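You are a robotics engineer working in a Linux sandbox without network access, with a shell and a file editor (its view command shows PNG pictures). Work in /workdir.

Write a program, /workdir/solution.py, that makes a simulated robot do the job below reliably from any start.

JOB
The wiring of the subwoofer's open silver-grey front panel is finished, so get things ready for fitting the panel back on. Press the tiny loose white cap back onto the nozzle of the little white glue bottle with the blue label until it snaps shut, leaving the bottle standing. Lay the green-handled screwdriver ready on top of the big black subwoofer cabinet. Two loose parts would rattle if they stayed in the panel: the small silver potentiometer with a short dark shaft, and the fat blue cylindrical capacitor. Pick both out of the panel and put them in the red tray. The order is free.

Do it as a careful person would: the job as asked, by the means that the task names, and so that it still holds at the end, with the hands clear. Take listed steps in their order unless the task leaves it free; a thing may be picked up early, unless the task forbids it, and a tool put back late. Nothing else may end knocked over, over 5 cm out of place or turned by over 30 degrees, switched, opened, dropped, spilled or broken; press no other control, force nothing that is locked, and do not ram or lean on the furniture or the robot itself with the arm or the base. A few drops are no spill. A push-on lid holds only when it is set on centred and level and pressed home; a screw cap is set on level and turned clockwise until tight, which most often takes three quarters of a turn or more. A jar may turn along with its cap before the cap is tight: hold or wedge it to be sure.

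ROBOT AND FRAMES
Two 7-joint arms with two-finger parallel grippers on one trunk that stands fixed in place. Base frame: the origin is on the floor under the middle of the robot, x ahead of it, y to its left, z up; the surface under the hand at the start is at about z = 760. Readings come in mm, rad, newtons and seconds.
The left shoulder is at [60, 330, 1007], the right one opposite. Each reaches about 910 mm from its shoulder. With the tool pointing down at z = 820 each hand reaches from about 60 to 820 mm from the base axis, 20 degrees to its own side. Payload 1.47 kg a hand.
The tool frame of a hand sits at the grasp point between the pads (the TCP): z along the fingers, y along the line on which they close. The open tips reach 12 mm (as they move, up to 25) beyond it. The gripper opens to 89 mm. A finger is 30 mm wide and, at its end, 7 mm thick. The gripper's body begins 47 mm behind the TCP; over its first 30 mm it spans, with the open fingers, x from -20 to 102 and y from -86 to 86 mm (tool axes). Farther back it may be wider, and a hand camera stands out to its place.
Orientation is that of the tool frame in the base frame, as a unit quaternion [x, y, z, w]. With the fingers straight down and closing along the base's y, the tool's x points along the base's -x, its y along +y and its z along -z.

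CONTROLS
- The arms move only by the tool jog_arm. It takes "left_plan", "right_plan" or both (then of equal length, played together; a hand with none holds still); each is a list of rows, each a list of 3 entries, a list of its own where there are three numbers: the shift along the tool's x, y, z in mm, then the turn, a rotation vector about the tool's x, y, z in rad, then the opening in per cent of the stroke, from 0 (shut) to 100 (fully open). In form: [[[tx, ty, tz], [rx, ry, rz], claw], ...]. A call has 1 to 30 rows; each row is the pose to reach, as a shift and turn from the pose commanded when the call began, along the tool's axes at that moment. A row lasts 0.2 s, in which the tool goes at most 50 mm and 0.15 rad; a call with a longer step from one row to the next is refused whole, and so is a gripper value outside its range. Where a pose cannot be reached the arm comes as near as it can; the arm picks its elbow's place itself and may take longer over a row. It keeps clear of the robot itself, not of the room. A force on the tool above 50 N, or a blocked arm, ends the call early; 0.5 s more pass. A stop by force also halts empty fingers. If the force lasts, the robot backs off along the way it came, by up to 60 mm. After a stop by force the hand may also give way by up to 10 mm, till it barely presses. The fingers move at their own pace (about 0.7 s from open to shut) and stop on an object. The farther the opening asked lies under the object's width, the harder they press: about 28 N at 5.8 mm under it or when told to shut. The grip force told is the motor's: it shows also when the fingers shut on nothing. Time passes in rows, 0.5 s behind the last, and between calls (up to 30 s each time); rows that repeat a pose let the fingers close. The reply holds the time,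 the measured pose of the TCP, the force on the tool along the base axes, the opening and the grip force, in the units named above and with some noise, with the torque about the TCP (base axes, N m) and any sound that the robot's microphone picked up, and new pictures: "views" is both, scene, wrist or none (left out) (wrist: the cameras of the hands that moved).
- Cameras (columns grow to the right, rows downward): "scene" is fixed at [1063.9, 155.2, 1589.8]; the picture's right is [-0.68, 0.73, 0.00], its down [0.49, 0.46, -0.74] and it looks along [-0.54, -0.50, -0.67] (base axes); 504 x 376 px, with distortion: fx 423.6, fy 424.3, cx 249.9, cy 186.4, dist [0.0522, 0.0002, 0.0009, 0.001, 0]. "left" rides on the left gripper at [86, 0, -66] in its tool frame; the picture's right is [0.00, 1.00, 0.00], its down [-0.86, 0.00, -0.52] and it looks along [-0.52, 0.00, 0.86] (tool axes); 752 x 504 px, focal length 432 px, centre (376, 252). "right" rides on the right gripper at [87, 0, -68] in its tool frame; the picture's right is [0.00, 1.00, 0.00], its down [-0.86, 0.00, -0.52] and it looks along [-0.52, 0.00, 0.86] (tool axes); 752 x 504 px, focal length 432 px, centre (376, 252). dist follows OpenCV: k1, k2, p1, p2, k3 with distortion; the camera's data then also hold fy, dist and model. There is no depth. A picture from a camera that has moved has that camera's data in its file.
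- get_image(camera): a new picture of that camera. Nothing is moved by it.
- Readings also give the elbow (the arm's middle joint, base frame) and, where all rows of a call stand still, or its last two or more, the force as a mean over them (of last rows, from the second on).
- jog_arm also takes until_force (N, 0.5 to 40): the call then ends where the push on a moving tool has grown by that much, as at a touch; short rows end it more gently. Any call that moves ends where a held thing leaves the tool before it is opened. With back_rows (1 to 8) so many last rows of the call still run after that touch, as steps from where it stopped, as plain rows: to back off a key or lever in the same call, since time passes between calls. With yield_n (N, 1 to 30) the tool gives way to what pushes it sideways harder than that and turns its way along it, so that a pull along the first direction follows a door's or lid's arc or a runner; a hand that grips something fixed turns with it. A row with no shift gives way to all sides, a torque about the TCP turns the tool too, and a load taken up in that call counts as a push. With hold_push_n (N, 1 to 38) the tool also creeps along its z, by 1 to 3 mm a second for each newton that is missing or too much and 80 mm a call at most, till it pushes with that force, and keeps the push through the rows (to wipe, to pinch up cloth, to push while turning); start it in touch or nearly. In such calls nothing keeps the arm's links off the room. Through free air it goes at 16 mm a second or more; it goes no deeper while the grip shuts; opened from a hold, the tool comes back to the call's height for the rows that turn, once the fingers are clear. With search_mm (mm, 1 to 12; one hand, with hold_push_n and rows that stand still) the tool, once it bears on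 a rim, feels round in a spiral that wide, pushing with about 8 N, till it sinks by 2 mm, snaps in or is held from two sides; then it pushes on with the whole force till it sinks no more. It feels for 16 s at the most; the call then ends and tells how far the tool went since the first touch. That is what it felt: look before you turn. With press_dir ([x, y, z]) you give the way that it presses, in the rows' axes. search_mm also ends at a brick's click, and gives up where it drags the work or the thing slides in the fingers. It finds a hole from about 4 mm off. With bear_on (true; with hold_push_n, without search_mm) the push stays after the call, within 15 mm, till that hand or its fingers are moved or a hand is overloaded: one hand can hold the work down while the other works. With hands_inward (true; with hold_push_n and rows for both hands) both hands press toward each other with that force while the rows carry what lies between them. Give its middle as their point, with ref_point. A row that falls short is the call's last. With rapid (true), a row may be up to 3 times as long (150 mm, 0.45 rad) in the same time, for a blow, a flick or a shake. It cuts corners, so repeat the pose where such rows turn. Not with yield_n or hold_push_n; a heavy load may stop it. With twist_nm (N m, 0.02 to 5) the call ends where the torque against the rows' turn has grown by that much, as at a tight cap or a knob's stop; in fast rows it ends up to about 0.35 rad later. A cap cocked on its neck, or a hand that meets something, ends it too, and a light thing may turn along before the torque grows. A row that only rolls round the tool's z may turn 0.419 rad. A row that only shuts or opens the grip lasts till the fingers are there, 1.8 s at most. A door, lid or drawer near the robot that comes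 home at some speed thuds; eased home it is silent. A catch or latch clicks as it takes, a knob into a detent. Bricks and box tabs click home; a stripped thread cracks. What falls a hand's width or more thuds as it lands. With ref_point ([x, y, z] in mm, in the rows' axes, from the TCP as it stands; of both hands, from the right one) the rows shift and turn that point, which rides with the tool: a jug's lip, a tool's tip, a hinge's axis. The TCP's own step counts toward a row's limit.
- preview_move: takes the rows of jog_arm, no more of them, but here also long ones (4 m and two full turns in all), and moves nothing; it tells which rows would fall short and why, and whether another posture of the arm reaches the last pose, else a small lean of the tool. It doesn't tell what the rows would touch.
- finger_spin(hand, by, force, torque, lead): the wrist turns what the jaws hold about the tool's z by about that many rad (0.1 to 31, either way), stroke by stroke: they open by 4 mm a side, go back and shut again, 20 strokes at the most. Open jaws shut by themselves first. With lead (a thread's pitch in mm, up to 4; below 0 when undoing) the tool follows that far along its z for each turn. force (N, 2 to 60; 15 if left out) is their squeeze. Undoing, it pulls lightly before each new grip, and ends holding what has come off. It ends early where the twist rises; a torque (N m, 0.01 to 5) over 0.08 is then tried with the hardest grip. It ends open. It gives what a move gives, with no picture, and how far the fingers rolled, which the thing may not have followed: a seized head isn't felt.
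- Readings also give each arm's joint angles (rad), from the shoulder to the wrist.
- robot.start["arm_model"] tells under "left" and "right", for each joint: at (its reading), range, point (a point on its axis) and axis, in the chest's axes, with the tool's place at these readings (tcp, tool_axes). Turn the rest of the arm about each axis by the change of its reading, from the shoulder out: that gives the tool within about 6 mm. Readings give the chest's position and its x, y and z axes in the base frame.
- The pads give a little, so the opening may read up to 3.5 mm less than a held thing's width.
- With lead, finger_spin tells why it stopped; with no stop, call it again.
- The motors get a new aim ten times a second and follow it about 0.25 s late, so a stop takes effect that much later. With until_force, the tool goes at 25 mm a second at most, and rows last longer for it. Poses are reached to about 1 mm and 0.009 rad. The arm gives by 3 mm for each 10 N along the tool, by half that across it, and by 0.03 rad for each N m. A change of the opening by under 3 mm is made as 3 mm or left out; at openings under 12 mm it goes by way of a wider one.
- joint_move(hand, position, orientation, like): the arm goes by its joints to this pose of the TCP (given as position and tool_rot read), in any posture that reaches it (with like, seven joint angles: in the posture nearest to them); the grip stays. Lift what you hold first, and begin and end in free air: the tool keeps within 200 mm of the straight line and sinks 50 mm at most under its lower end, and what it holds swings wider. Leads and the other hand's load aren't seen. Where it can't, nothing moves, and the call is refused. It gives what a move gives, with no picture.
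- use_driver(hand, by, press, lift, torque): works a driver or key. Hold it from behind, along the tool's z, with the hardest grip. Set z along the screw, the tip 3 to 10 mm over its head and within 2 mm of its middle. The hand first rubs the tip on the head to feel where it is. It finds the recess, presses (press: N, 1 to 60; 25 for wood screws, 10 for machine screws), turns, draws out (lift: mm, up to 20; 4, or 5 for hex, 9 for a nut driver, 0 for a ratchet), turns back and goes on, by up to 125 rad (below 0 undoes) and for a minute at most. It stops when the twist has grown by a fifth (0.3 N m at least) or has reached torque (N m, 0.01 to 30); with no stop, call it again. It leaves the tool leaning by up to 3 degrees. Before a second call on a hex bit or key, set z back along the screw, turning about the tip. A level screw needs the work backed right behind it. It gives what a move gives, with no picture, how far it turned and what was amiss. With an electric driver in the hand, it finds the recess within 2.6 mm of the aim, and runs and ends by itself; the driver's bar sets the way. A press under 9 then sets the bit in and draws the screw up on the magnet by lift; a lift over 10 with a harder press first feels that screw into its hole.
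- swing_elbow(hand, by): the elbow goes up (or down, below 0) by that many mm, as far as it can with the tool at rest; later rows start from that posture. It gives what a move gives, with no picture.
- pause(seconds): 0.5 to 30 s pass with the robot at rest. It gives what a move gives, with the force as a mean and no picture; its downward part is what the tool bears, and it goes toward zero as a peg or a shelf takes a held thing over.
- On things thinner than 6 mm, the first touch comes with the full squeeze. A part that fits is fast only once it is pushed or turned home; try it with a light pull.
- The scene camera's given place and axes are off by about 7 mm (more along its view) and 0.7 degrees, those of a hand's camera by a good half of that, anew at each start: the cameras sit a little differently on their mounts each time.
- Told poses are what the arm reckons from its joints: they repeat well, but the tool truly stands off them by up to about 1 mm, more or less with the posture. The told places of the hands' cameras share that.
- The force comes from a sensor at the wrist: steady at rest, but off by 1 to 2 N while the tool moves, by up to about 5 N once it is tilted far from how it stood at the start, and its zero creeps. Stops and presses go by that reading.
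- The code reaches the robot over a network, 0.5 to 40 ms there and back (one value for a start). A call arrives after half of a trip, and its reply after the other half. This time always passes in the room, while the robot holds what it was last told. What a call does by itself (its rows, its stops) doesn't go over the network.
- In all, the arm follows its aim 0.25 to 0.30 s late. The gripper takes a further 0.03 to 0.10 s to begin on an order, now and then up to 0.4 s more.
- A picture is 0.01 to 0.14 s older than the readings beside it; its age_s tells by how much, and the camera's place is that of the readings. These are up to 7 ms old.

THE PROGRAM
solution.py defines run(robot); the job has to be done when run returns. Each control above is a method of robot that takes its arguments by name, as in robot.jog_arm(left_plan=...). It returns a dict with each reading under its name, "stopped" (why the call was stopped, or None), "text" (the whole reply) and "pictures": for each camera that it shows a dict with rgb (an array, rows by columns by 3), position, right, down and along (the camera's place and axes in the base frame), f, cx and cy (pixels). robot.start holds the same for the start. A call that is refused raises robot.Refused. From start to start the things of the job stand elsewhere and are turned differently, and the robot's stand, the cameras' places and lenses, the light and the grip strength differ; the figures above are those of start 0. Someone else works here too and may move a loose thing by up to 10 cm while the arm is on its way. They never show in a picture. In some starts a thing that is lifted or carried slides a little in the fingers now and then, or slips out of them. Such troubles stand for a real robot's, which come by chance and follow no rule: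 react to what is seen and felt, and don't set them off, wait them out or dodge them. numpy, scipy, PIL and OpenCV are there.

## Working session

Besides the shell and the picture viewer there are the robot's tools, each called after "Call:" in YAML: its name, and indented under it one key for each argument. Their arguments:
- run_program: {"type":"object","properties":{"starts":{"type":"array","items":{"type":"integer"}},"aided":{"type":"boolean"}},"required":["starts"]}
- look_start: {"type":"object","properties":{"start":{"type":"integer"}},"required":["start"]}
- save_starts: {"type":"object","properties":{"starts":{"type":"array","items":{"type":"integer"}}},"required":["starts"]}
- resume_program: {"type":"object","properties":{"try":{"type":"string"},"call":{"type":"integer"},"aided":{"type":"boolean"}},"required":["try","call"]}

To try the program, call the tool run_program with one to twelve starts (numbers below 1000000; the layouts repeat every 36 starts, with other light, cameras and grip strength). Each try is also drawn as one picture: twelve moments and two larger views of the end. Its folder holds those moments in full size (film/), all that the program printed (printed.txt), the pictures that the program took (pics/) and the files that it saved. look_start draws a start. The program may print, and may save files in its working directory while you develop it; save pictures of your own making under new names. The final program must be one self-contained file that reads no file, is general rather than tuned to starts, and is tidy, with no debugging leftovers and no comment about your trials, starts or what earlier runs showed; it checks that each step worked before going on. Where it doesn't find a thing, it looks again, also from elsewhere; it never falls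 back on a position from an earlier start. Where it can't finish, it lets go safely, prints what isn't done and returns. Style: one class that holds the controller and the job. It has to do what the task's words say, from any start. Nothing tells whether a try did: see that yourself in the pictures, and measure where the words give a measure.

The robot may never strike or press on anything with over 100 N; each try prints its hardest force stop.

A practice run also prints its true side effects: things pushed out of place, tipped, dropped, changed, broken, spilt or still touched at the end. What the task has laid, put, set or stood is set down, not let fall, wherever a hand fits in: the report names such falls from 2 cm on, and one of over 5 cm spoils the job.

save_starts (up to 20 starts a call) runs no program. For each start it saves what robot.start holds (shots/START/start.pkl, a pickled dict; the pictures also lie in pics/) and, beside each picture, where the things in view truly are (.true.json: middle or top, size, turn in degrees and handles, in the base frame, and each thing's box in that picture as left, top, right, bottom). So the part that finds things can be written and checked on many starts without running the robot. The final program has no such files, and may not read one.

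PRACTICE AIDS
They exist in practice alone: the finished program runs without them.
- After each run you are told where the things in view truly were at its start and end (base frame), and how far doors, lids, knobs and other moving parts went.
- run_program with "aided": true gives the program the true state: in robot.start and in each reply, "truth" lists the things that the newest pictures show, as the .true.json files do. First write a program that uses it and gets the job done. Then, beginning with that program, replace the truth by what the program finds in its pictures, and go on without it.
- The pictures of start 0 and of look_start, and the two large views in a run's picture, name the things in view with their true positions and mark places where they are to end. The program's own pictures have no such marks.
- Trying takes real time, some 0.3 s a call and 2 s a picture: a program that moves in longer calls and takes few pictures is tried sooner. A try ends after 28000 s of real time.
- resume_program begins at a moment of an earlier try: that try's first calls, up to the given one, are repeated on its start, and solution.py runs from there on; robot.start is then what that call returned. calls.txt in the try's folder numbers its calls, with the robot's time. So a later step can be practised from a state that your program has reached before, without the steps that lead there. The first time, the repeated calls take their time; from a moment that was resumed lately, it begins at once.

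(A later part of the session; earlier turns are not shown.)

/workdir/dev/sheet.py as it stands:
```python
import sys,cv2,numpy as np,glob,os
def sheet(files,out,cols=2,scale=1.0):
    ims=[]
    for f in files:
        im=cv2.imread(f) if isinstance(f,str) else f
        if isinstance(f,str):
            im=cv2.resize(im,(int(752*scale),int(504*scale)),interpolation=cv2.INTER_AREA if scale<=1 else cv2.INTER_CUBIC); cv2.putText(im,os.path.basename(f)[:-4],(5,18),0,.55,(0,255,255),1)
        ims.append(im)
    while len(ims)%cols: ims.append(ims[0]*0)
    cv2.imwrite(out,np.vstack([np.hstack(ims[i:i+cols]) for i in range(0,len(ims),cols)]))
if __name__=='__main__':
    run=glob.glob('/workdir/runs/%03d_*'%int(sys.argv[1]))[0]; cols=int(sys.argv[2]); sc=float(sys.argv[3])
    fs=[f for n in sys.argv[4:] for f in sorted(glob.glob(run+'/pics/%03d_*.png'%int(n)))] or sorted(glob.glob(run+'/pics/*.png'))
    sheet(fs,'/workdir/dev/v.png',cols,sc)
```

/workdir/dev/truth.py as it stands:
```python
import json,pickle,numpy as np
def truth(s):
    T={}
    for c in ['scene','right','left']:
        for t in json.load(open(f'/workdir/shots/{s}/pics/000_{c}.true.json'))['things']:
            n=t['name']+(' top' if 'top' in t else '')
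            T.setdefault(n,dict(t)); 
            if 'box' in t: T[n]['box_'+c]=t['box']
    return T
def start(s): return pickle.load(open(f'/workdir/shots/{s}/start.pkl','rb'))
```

```bash
cd /workdir/dev; cat > vis.py <<'E'
import numpy as np, cv2, pickle, time, glob
from types import SimpleNamespace as Record
from scipy.spatial.transform import Rotation as Rot
from scipy.optimize import least_squares, minimize
from scipy import ndimage
TABLE=760.
PITCH=np.radians(31.14)
CAM_AXES=np.array([[0,-np.cos(PITCH),-np.sin(PITCH)],[1,0,0],[0,-np.sin(PITCH),np.cos(PITCH)]])
CAM_AT=np.array([86.5,0,-67.9])
def tip(w): return 12+np.sqrt(55**2-(w/2-9)**2)-42.04
def mkview(r,h):
    p=r['pictures'][h]; A=Rot.from_matrix(np.column_stack([p['right'],p['down'],p['along']])).as_matrix()
    v=Record(rgb=p['rgb'],K=np.array([[p['f'],0,p['cx']-.5],[0,p.get('fy',p['f']),p['cy']-.5],[0,0,1]]),hand=h,A0=A,truth=r.get('truth'))
    if h=='scene':
        v.rgb=cv2.undistort(v.rgb,v.K,np.array(p['dist'])); v.P0=np.array(p['position'])
    else:
        v.R=A@CAM_AXES.T; v.tcp=np.array(r[h+'_position']); v.P0=v.tcp+v.R@CAM_AT; v.w=r[h+'_width']; v.told=np.array(p['position'])
    v.A,v.P=v.A0,v.P0
    v.free=np.ones(v.rgb.shape[:2],np.uint8)
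    if h!='scene':
        t=tip(v.w); hw=v.w/2
        for s in(-1,1):
            pts=[(x,s*(hw+y),t+z) for x in(-15,15) for y,z in((-4,6),(12,6),(20,-10),(26,-45),(60,-66),(-4,-70))]
            cv2.fillConvexPoly(v.free,cv2.convexHull(project(v,v.tcp+np.array(pts)@v.R.T).astype(np.int32)),0)
    return v
def project(v,X):
    c=(X-v.P)@v.A@v.K.T; return c[...,:2]/np.maximum(c[...,2:],1e-3)
def ray(v,u):
    u=np.asarray(u,float); return np.concatenate([u,np.ones_like(u[...,:1])],-1)@(v.A@np.linalg.inv(v.K)).T
def at_height(v,u,z):
    d=ray(v,u); return v.P+d*((z-v.P[2])/d[...,2])[...,None]
def correct(v,x):
    v.A=v.A0@Rot.from_rotvec(x[3:6]/1000).as_matrix(); v.P=v.P0+v.A0@x[:3]
def calibrate(V,table=True):
    sift=cv2.SIFT_create(2000,contrastThreshold=.02,enable_precise_upscale=True)
    for v in V:
        if not hasattr(v,'kp'): v.kp,v.des=sift.detectAndCompute(cv2.cvtColor(v.rgb,cv2.COLOR_RGB2GRAY),v.free)
    I=[];J=[];U=[];W=[]
    for i in range(len(V)):
        for j in range(i):
            for a,b in cv2.BFMatcher().knnMatch(V[i].des,V[j].des,k=2):
                if a.distance<.7*b.distance: I.append(i);J.append(j);U.append(V[i].kp[a.queryIdx].pt);W.append(V[j].kp[a.trainIdx].pt)
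    I,J,U,W=map(np.array,(I,J,U,W)); R0=np.array([v.A0 for v in V]); P0=np.array([v.P0 for v in V]); Ki=np.linalg.inv(V[0].K)
    U=np.c_[U,np.ones(len(U))]@Ki.T; W=np.c_[W,np.ones(len(U))]@Ki.T
    def tri(x,k):
        e=x[6:].reshape(-1,6)
        R=Rot.from_rotvec(e[:,3:]/1000).as_matrix()@R0@Rot.from_rotvec(x[3:6]/1000).as_matrix(); P=P0+R0@x[:3]+e[:,:3]
        a=np.einsum('nij,nj->ni',R[I[k]],U[k]); b=np.einsum('nij,nj->ni',R[J[k]],W[k]); d=P[J[k]]-P[I[k]]; n=np.cross(a,b); nn=(n*n).sum(1)+1e-12
        s=(np.cross(d,b)*n).sum(1)/nn; t=(np.cross(d,a)*n).sum(1)/nn
        return (d*n).sum(1)/np.sqrt(nn)/np.hypot(s,t)*431.8,P[I[k]]+a*s[:,None]
    sig=np.array([4]*3+[7]*3+([.3]*3+[.7]*3)*len(V)); x=0*sig
    for gate,soft in((15,2),(1.,.3)):
        e,X=tri(x,slice(None)); k=(abs(e)<gate)&(X[:,2]>730)&(X[:,2]<860)
        def res(x):
            e=tri(x,k)[0]; return np.r_[np.sign(e)*soft*np.sqrt(np.log1p((e/soft)**2)),.25*x/sig]
        x=least_squares(res,x,max_nfev=25).x
    e,X=tri(x,k); z=X[:,2]; z0=760
    for w in (6,3,2): z0=np.median(z[abs(z-z0)<w])
    return x[:6],k.sum(),np.median(abs(e)),z0
def load(run):
    log=pickle.load(open(run+'/log.pkl','rb')); D={}
    h=list(log[1][1]['pictures'])[0]
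    for t,r in log: D[t]=mkview(r,h)
    return D
def relief(V,zs):
    ref=V[0]; size=ref.rgb.shape[1::-1]
    def detail(v):
        g=np.log(cv2.GaussianBlur(v.rgb.astype(np.float32),(0,0),.8)+25); d=g-.9*cv2.GaussianBlur(g,(0,0),4)
        return np.dstack([d,1-v.free.astype(np.float32)])
    def plane(v,z): return v.K@v.A.T@np.column_stack([[1,0,0],[0,1,0],np.array([0,0,z])-v.P])
    D=[detail(v) for v in V]; C=np.empty((len(zs),)+size[::-1],np.float32)
    for i,z in enumerate(zs):
        c=0
        for v,d in zip(V[1:],D[1:]):
            w=cv2.warpPerspective(d,plane(ref,z)@np.linalg.inv(plane(v,z)),size,borderValue=(0,0,0,1))
            c=c+np.minimum(cv2.transform(cv2.absdiff(w,D[0]),np.ones((1,4))),.6)
        C[i]=cv2.GaussianBlur(c,(0,0),1.6)
    k=C.argmin(0); kk=np.clip(k,1,len(zs)-2); a,b,c=(np.take_along_axis(C,kk[None]+o,0)[0] for o in(-1,0,1))
    z=zs[kk]+(zs[1]-zs[0])*np.clip((a-c)/(2*(a+c-2*b)+1e-6),-1,1)
    rival=np.full_like(b,9)
    for i in range(len(zs)): np.minimum(rival,np.where(abs(k-i)>4,C[i],9),out=rival)
    ok=(k==kk)&(ref.free>0)&(rival>1.35*b+.01)&(b<.35)
    ok&=cv2.boxFilter((ok&(abs(z-cv2.medianBlur(z.astype(np.float32),5))<3)).astype(np.float32),-1,(5,5))>.5
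    return np.where(ok,z,np.nan)
E
cat > t.py <<'E'
from vis import *
from sheet import sheet
ims=[];cal={}
for run in sorted(glob.glob('../runs/006*')):
    D=load(run); t=time.time()
    a=calibrate([D[k] for k in('start','s0','s1','s2','c0','c1')]); t=time.time()-t
    b=calibrate([D[k] for k in('start','s0','c0','c1','p0','p1','h0','h2','n','tray')])
    print(run[8:],a[0].round(1),a[1],round(a[2],2),round(a[3],1),'|',b[0].round(1),round(b[3],1),round(t,1),np.mean([v.told-v.P0 for v in D.values()],0).round(1),np.std([v.told-v.P0 for v in D.values()],0).round(2))
    cal[run]=b[0]
    for v in D.values(): correct(v,a[0])
    if run[-2:] in('t5','17','t7'):
      for k,zs in(('s',np.arange(748,890,3.)),('p',np.arange(752,850,2.)),('h',np.arange(752,880,2.))):
        t=time.time(); z=relief([D[k+'012'[i]] for i in range(3)],zs); t=time.time()-t
        c=cv2.applyColorMap(np.clip((np.nan_to_num(z)-755)*255/110,0,255).astype(np.uint8),cv2.COLORMAP_TURBO)
        im=np.where(np.isnan(z)[...,None],D[k+'0'].rgb[...,::-1].mean(2,keepdims=True).astype(np.uint8),c); ims.append(im[:420,40:710])
print(t);pickle.dump(cal,open('cal.pkl','wb'))
sheet(ims,'v.png',3)
E
python3 t.py
```

```text
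006_start12 [-0.8  0.9 -0.1  0.3  5.   5.7] 1405 0.09 759.4 | [-0.7  1.1  3.1  0.8  4.8  5.2] 758.4 1.4 [ 0.7 -0.4  0.5] [0.22 0.15 0.17]
006_start17 [-1.1  4.  -2.7 -6.3  2.7  2.6] 959 0.1 764.9 | [-4.3  2.4  4.6 -7.4  2.3  2.9] 759.3 1.4 [-0.4  0.1  0.3] [0.17 0.13 0.2 ]
006_start20 [-0.7  0.3  3.4  1.3 -1.9 -2.3] 1214 0.09 761.0 | [-0.6  0.1  3.9  1.4 -2.  -1.9] 760.0 1.5 [ 0.1 -0.9 -0.2] [0.18 0.12 0.19]
006_start22 [ 0.3 -3.8 -1.3  6.2 -2.   9.9] 814 0.11 761.6 | [ 0.5 -3.7 -0.7  6.5 -2.5 11.5] 760.8 1.2 [-0.3  0.7  0.5] [0.17 0.12 0.1 ]
006_start33 [-0.1 -3.5  2.3  4.7 -3.2 -1.6] 1740 0.09 761.6 | [-0.4 -3.2  2.9  5.  -2.9  1.8] 762.9 1.3 [ 0.3 -1.   0.6] [0.12 0.14 0.13]
006_start4 [ 0.3  2.6  2.  -0.1 -1.3 -1.1] 1083 0.1 760.1 | [-0.7  2.   4.  -1.6  1.4 -4.4] 760.7 1.5 [-0.6  0.9 -0.3] [0.1  0.11 0.22]
006_start5 [ 2.3  1.5 -0.9 -1.3 -0.5 -4.2] 1284 0.11 759.6 | [ 2.   1.9 -1.  -0.6  0.1 -5. ] 760.0 1.4 [-1.1 -0.  -0.2] [0.16 0.13 0.14]
006_start7 [ 2.9 -1.6 -1.1 -3.1 -1.7  4.3] 1226 0.11 759.1 | [ 2.6 -1.6 -2.5 -2.7 -1.1  2.9] 758.8 1.2 [0.6 0.7 0.4] [0.19 0.15 0.12]
0.7361576557159424
```

View /workdir/dev/v.png

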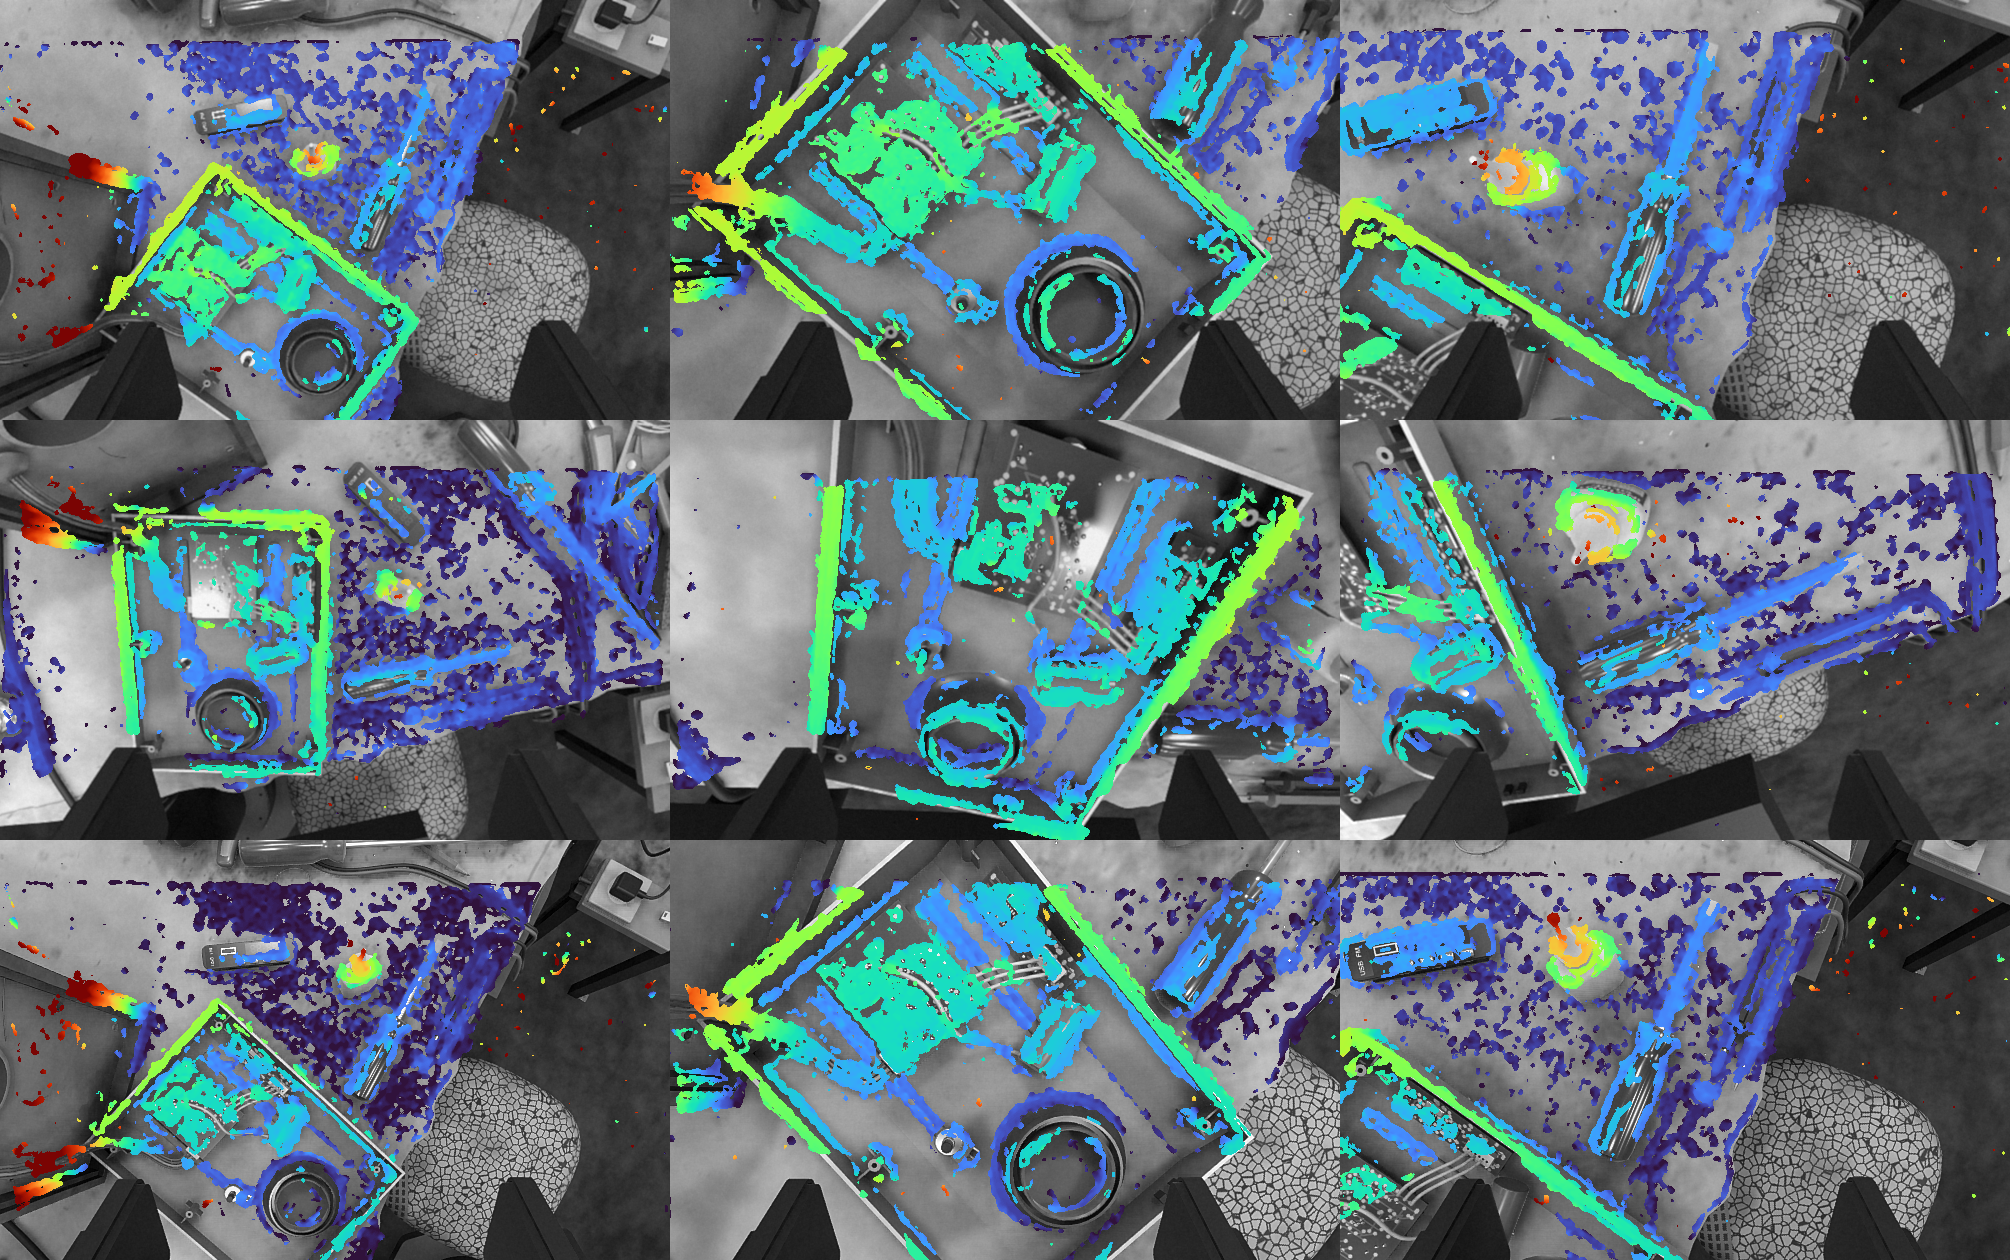

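```bash
cd /workdir/dev; cat > t.py <<'E'
from vis import *
from sheet import sheet
ims=[]
for run in ['../runs/006_start22','../runs/006_start4']:
    D=load(run); m=np.mean([v.rgb for v in D.values()],0)
    a=np.clip(255*(m[310:504,40:700]/160)**.6,0,255).astype(np.uint8)
    ims.append(cv2.resize(a[...,::-1],None,fx=2.4,fy=2.4,interpolation=cv2.INTER_CUBIC))
sheet(ims,'v.png',1)
E
python3 t.py
```

```text
(no output)
```

View /workdir/dev/v.png

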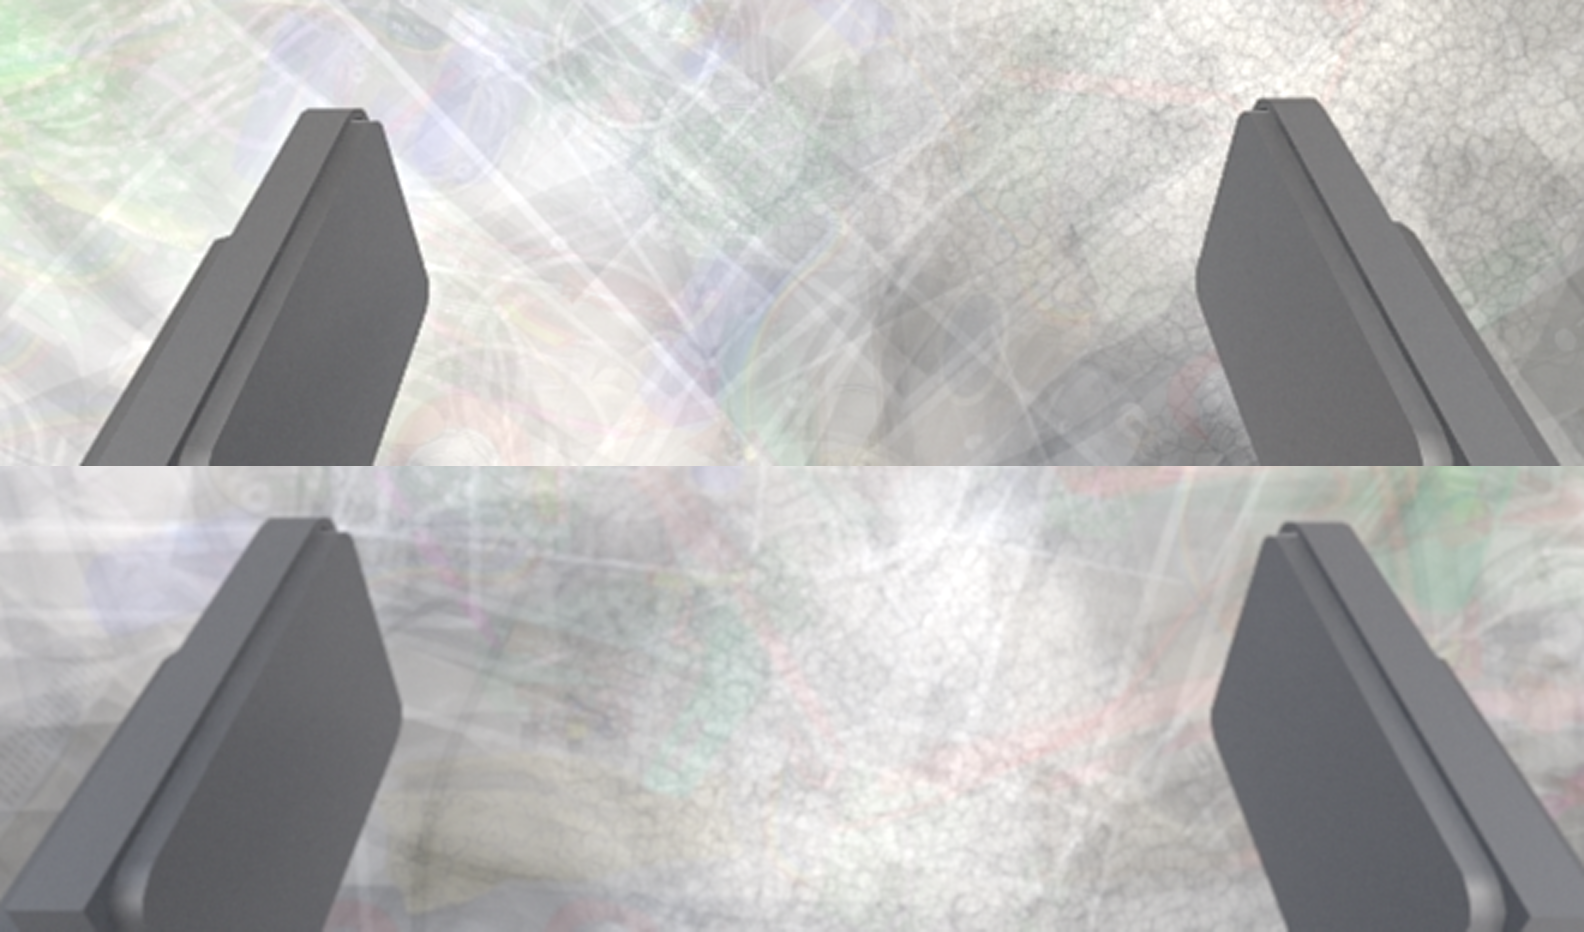

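```bash
cd /workdir/dev; cat > fing.py <<'E'
from vis import *
def sample(im,u): return ndimage.map_coordinates(im,[u[...,1],u[...,0]],order=1,mode='nearest')
def outline(w,g):
    a,b,c,d=g; h=w/2; t=tip(w); P=[];N=[]
    for s in(-1,1):
        for p0,p1,n,k in(((-10,h,t-a),(10,h,t-a),(0,-1,0),14),((-b,h,t-6),(-b,h,t-20),(0,-1,0),12),((15-c,h+2.8,t-c),(15-c,h+5.7,t-c),(1,0,1),8),((15,h+d,t-5),(15,h+d,t-13),(0,1,0),8)):
            P.append(np.linspace(p0,p1,k)*[1,s,1]); N.append(np.tile(np.subtract(p1,p0)*[1,s,1],(k,1))*s*(1 if p0[0]==15 or n[0] else 1 if p0[0]==-10 else -1))
    return np.vstack(P),np.vstack(N)
K=np.array([[431.8,0,375.5],[0,431.8,251.5],[0,0,1]])
def proj(X,x):
    c=((X-CAM_AT)@CAM_AXES-x[:3])@Rot.from_rotvec(x[3:]/1000).as_matrix()@K.T; return c[...,:2]/c[...,2:]
def fit(gray,w,g):
    X,T=outline(w,g); x=np.zeros(6)
    t=proj(X+T*.01,x)-proj(X,x); n=np.c_[t[:,1],-t[:,0]]/np.linalg.norm(t,axis=1)[:,None]
    lg=np.log(np.minimum(gray,110)+10); b=cv2.GaussianBlur(lg,(0,0),1.5)
    G=np.stack(np.meshgrid(*[np.arange(-11,11.1,1)]*3),-1).reshape(-1,3)
    u=proj(X[None]-(G@CAM_AXES.T)[:,None],x); sc=np.minimum(sample(b,u+3*n)-sample(b,u-3*n),.4).mean(1)
    x[:3]=G[sc.argmax()]; sm=cv2.GaussianBlur(gray,(0,0),.8)
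    for reach in(5,2):
        o=np.arange(-reach,reach+.01,.1); u=proj(X,x); uu=u[:,None]+o[:,None]*n[:,None]
        gr=ndimage.gaussian_filter1d(sample(sm,uu+n[:,None])-sample(sm,uu-n[:,None]),3,axis=1); tgt=u+o[gr.argmax(1)][:,None]*n; wt=np.clip(gr.max(1)/30,0,1)
        f=lambda x:np.r_[wt*((proj(X,x)-tgt)*n).sum(1),.3*x/[3,3,3,4,4,4]]
        r=least_squares(f,x,loss='soft_l1',f_scale=.3); x=r.x
    return x,tgt,n,wt,np.median(abs(r.fun[:-6])),sc.max()
E
cat > t.py <<'E'
from fing import *
from truth import *
ims=[]
for run in sorted(glob.glob('../runs/006*')):
    D=load(run); ims.append((np.mean([D[k].rgb for k in('start','s0','s1','s2')],(0,3)).astype(np.float32),88.85))
for s in range(36):
    r=start(s)
    for h in('right','left'): ims.append((r['pictures'][h]['rgb'].mean(2).astype(np.float32),88.85))
g=np.array([.6,14.2,.9,6.5])
for it in range(3):
    F=[fit(im,w,g) for im,w in ims]; F2=[f for f in F if f[3].mean()>.5]
    def res(p):
        X=outline(88.85,p[:4])[0]
        return np.concatenate([np.r_[f[3]*((proj(X,x)-f[1])*f[2]).sum(1),.3*x/[3,3,3,4,4,4]] for f,x in zip(F2,p[4:].reshape(-1,6))])
    p=least_squares(res,np.r_[g,np.ravel([f[0] for f in F2])],loss='soft_l1',f_scale=.3,max_nfev=12).x; g=p[:4]
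    print(g.round(2),len(F2),p[4:].reshape(-1,6).mean(0).round(2),p[4:].reshape(-1,6).std(0).round(2),np.median([f[4] for f in F2]))
cal=pickle.load(open('cal.pkl','rb'))
for f,(k,c) in zip(F,cal.items()): print(k[12:],f[0].round(1),c.round(1),round(f[4],2),round(f[5],2))
print(F[8][0].round(1),[4.34,-1.15,-6.37,-2.17,5.9,-4.12])
E
python3 t.py
```

```text
[ 0.53 15.35  0.88  6.75] 71 [ 0.06 -0.48  1.77 -6.78  1.08  1.01] [ 3.07  3.    4.51 15.46 13.3   6.31] 0.21735831462745397
[ 0.81 16.67  1.58  6.02] 70 [ 0.26  1.16  1.82  0.51 -0.23  1.07] [2.54 2.76 4.48 4.31 6.73 5.21] 0.11701580997337885
[ 1.99 16.42  2.01  6.21] 70 [ 0.23  1.63  0.67  0.82 -0.54  1.17] [2.38 2.84 4.61 4.13 7.14 5.59] 0.1010262762824094
start12 [-1.4  3.6  3.   7.1 10.1  3. ] [-0.7  1.1  3.1  0.8  4.8  5.2] 0.1 0.36
start17 [-2.9  5.7  2.8 -0.3  2.5  2.5] [-4.3  2.4  4.6 -7.4  2.3  2.9] 0.11 0.37
start20 [-0.7  1.4  5.4  0.5  1.5 -5. ] [-0.6  0.1  3.9  1.4 -2.  -1.9] 0.09 0.3
start22 [-0.4 -2.3 -0.5  2.7  2.1 10.9] [ 0.5 -3.7 -0.7  6.5 -2.5 11.5] 0.08 0.32
start33 [-0.4 -2.1  8.3  3.8  0.2  2.3] [-0.4 -3.2  2.9  5.  -2.9  1.8] 0.09 0.33
start4 [-0.5  3.8  5.9  2.1  2.5 -5.2] [-0.7  2.   4.  -1.6  1.4 -4.4] 0.06 0.35
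start5 [ 1.3  3.4  0.1 -0.9  5.1 -6.4] [ 2.   1.9 -1.  -0.6  0.1 -5. ] 0.06 0.32
start7 [ 2.3  0.4 -2.4 -2.9  3.6  3.6] [ 2.6 -1.6 -2.5 -2.7 -1.1  2.9] 0.07 0.34
[ 4.1  1.  -4.8  0.5  8.5 -3.2] [4.34, -1.15, -6.37, -2.17, 5.9, -4.12]
```

```bash
cd /workdir/dev; sed -i 's/(15-c,/(16-c,/g; s/(15,h+d/(16,h+d/g; s/p0\[0\]==15/p0[0]==16/' fing.py; cat > t.py <<'E'
from fing import *
from truth import *
cal=pickle.load(open('cal.pkl','rb'))
DD={run:load(run) for run in cal}
log=pickle.load(open('../runs/003_start0/log.pkl','rb')); DD['../runs/003_start0']={t:mkview(r,'right') for t,r in log[:11] if r['right_width']>88}; cal['../runs/003_start0']=np.array([4.34,-1.15,-6.37,-2.17,5.9,-4.12])
g=np.array([.8,15,1.,6.3]); F=[];O=[]
def blob(v,X):
    u=project(v,X); r=5*431.8/np.linalg.norm(X-v.P)
    if not(30<u[0]<720 and 30<u[1]<470) or not v.free[int(u[1]),int(u[0])]: return None
    im=v.rgb[...,2].astype(np.float32); d=cv2.GaussianBlur(im,(0,0),r*.5)-cv2.GaussianBlur(im,(0,0),r*.8)
    x,y=u.astype(int); p=d[y-12:y+13,x-12:x+13]; j,i=np.unravel_index(p.argmax(),p.shape); u=np.array([x+i-12.,y+j-12])
    a=np.linspace(0,2*np.pi,32,endpoint=False); ring=project(v,X+5*np.c_[np.cos(a),np.sin(a),0*a])-project(v,X); n=ring/np.linalg.norm(ring,axis=1)[:,None]
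    for it in range(4):
        o=np.arange(-2,2.01,.1); uu=(u+ring)[:,None]+o[:,None]*n[:,None]; gr=ndimage.gaussian_filter1d(sample(im,uu-n[:,None])-sample(im,uu+n[:,None]),3,axis=1)
        u=u+2*(o[gr.argmax(1)][:,None]*n).mean(0)
    return u
for run,D in DD.items():
    s=int(run.split('start')[1]); T=truth(s); sd=T['green screwdriver']; a=np.radians(sd['yaw']); u=np.array([np.cos(a),np.sin(a),0]); w=np.array([-u[1],u[0],0])
    cap=np.mean([np.array(T[n]['centre'])+(460-p[0])*w+(470+p[1])*u for n,p in(('green screwdriver',(500,-495)),('blue capacitor',(544,-357)),('loose potentiometer',(556,-276)),('subwoofer cabinet',(823,-276)))],0); cap[2]=773.2
    F.append(fit(np.mean([v.rgb for v in D.values()],(0,3)).astype(np.float32),88.85,g)); o=[]
    for k,v in D.items():
        correct(v,cal[run]); b=blob(v,cap)
        if b is not None:o.append((v,b,k))
    O.append((cap,o))
def res(p):
    X=outline(88.85,p[:4])[0]; R=[]
    for f,x,(cap,o),c in zip(F,p[4:].reshape(-1,9),O,cal.values()):
        R+=[f[3]*((proj(X,x[:6])-f[1])*f[2]).sum(1),.3*(x[:6]-c)/[1.5,1.5,3,2,2,2],.3*x[6:]/.6]
        for v,b,k in o: correct(v,x[:6]); R.append(.3*(at_height(v,b,cap[2]+x[8])-cap-x[6:])[:2]/.5)
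    return np.concatenate(R)
p=least_squares(res,np.r_[g,np.ravel([np.r_[f[0],0,0,0] for f in F])],loss='soft_l1',f_scale=.3,max_nfev=20).x; g=p[:4]; print(g.round(2))
for (run,D),x,(cap,o) in zip(DD.items(),p[4:].reshape(-1,9),O):
    f=fit(np.mean([v.rgb for v in list(D.values())[:4]],(0,3)).astype(np.float32),88.85,g); print(run[12:],x.round(1),f[0].round(1),round(f[4],2))
    for v in D.values(): correct(v,f[0])
    print('    ',' '.join('%s%s'%(k,(at_height(v,b,cap[2])-cap)[:2].round(1)) for v,b,k in o if k[-1] not in '12'))
E
python3 t.py
```

```text
[ 1.22 14.62  1.23  6.74]
start12 [-0.6  1.4  1.9  0.6  4.6  4.4 -0.7 -0.1 -0.7] [-1.3  1.8  1.8  4.3  9.7  3.3] 0.1
     start[-4.8  4.4] s0[-0.2 -1.8] c0[-1.5 -1.3] p0[ 0.1 -1.1] h0[-0.1 -0.5] n[-0.1 -0.8]
start17 [-3.1  3.7  1.6 -5.1  3.4  2.3 -0.1 -0.  -1. ] [-3.   4.2  1.4 -0.1  2.7  2.6] 0.1
     s0[ 1.5 -0.4] c0[ 0.9 -1.1] p0[0.2 0.3] h0[ 0.4 -0.1] n[1.2 0. ]
start20 [-0.1 -0.1  4.1  0.9 -3.  -3.6  0.2  0.  -0.3] [-0.4 -0.1  4.   0.4 -1.1 -4.4] 0.07
     start[0.4 0.7] s0[ 0.1 -0.5] c0[-0.4 -0.2] h0[ 0.3 -0.4] n[ 0.3 -0.6]
start22 [ 0.  -3.4 -2.   6.8 -1.  11.9  1.8  0.   0.5] [-0.4 -4.  -1.8  1.3  2.2 10.9] 0.08
     start[6.7 0.6] s0[ 0.1 -0.7] c0[0.9 1.9] p0[ 1.5 -0.3] h0[0.6 0.4]
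start33 [-0.  -3.5  6.9  5.7 -3.   3.1 -0.8  0.4 -0.8] [-0.3 -3.9  7.   1.7 -1.1  2.2] 0.09
     start[2.1 2. ] s0[-1.8  0.8] c0[-1.1  2. ] p0[-1.7  0.7] h0[-1.   0.2] n[-1.   0.2]
start4 [-0.2  2.   4.7 -1.4  0.3 -4.6 -0.2  0.5 -0.3] [-0.2  2.1  4.6  0.6  0.3 -4.8] 0.07
     start[-1.7  0.6] s0[0.5 0.5] c0[-0.  -0.2] h0[0.2 0.4] n[0.3 0.2]
start5 [ 1.9  1.9 -1.2 -0.4  0.4 -5.6 -0.6  0.2 -0.2] [ 1.7  1.8 -1.2 -1.1  2.1 -5.9] 0.05
     start[-0.6  0.8] s0[-0.8 -0.3] c0[-1.   0.4] h0[-0.6  0. ] n[-0.8 -0.1]
start7 [ 3.  -1.2 -3.8 -2.9 -1.5  4.4  0.2  0.5 -0.3] [ 2.7 -1.2 -3.7 -3.5  0.5  4.1] 0.06
     start[0.5 2.2] s0[0.2 0. ] c0[0.  0.7] p0[-0.2  0.3] h0[-0.   0.3] n[0.3 0.4]
start0 [ 4.4 -0.6 -6.4  0.1  6.3 -3.3  0.5  0.2 -0.5] [ 4.6 -0.3 -6.3  3.2  4.9 -3. ] 0.09
     over[2.2 0.9] panel[1.1 0.8] cap[ 0.5 -0.2] bottle3[ 1.  -0.7] bottle4[ 1.  -0.6]
```

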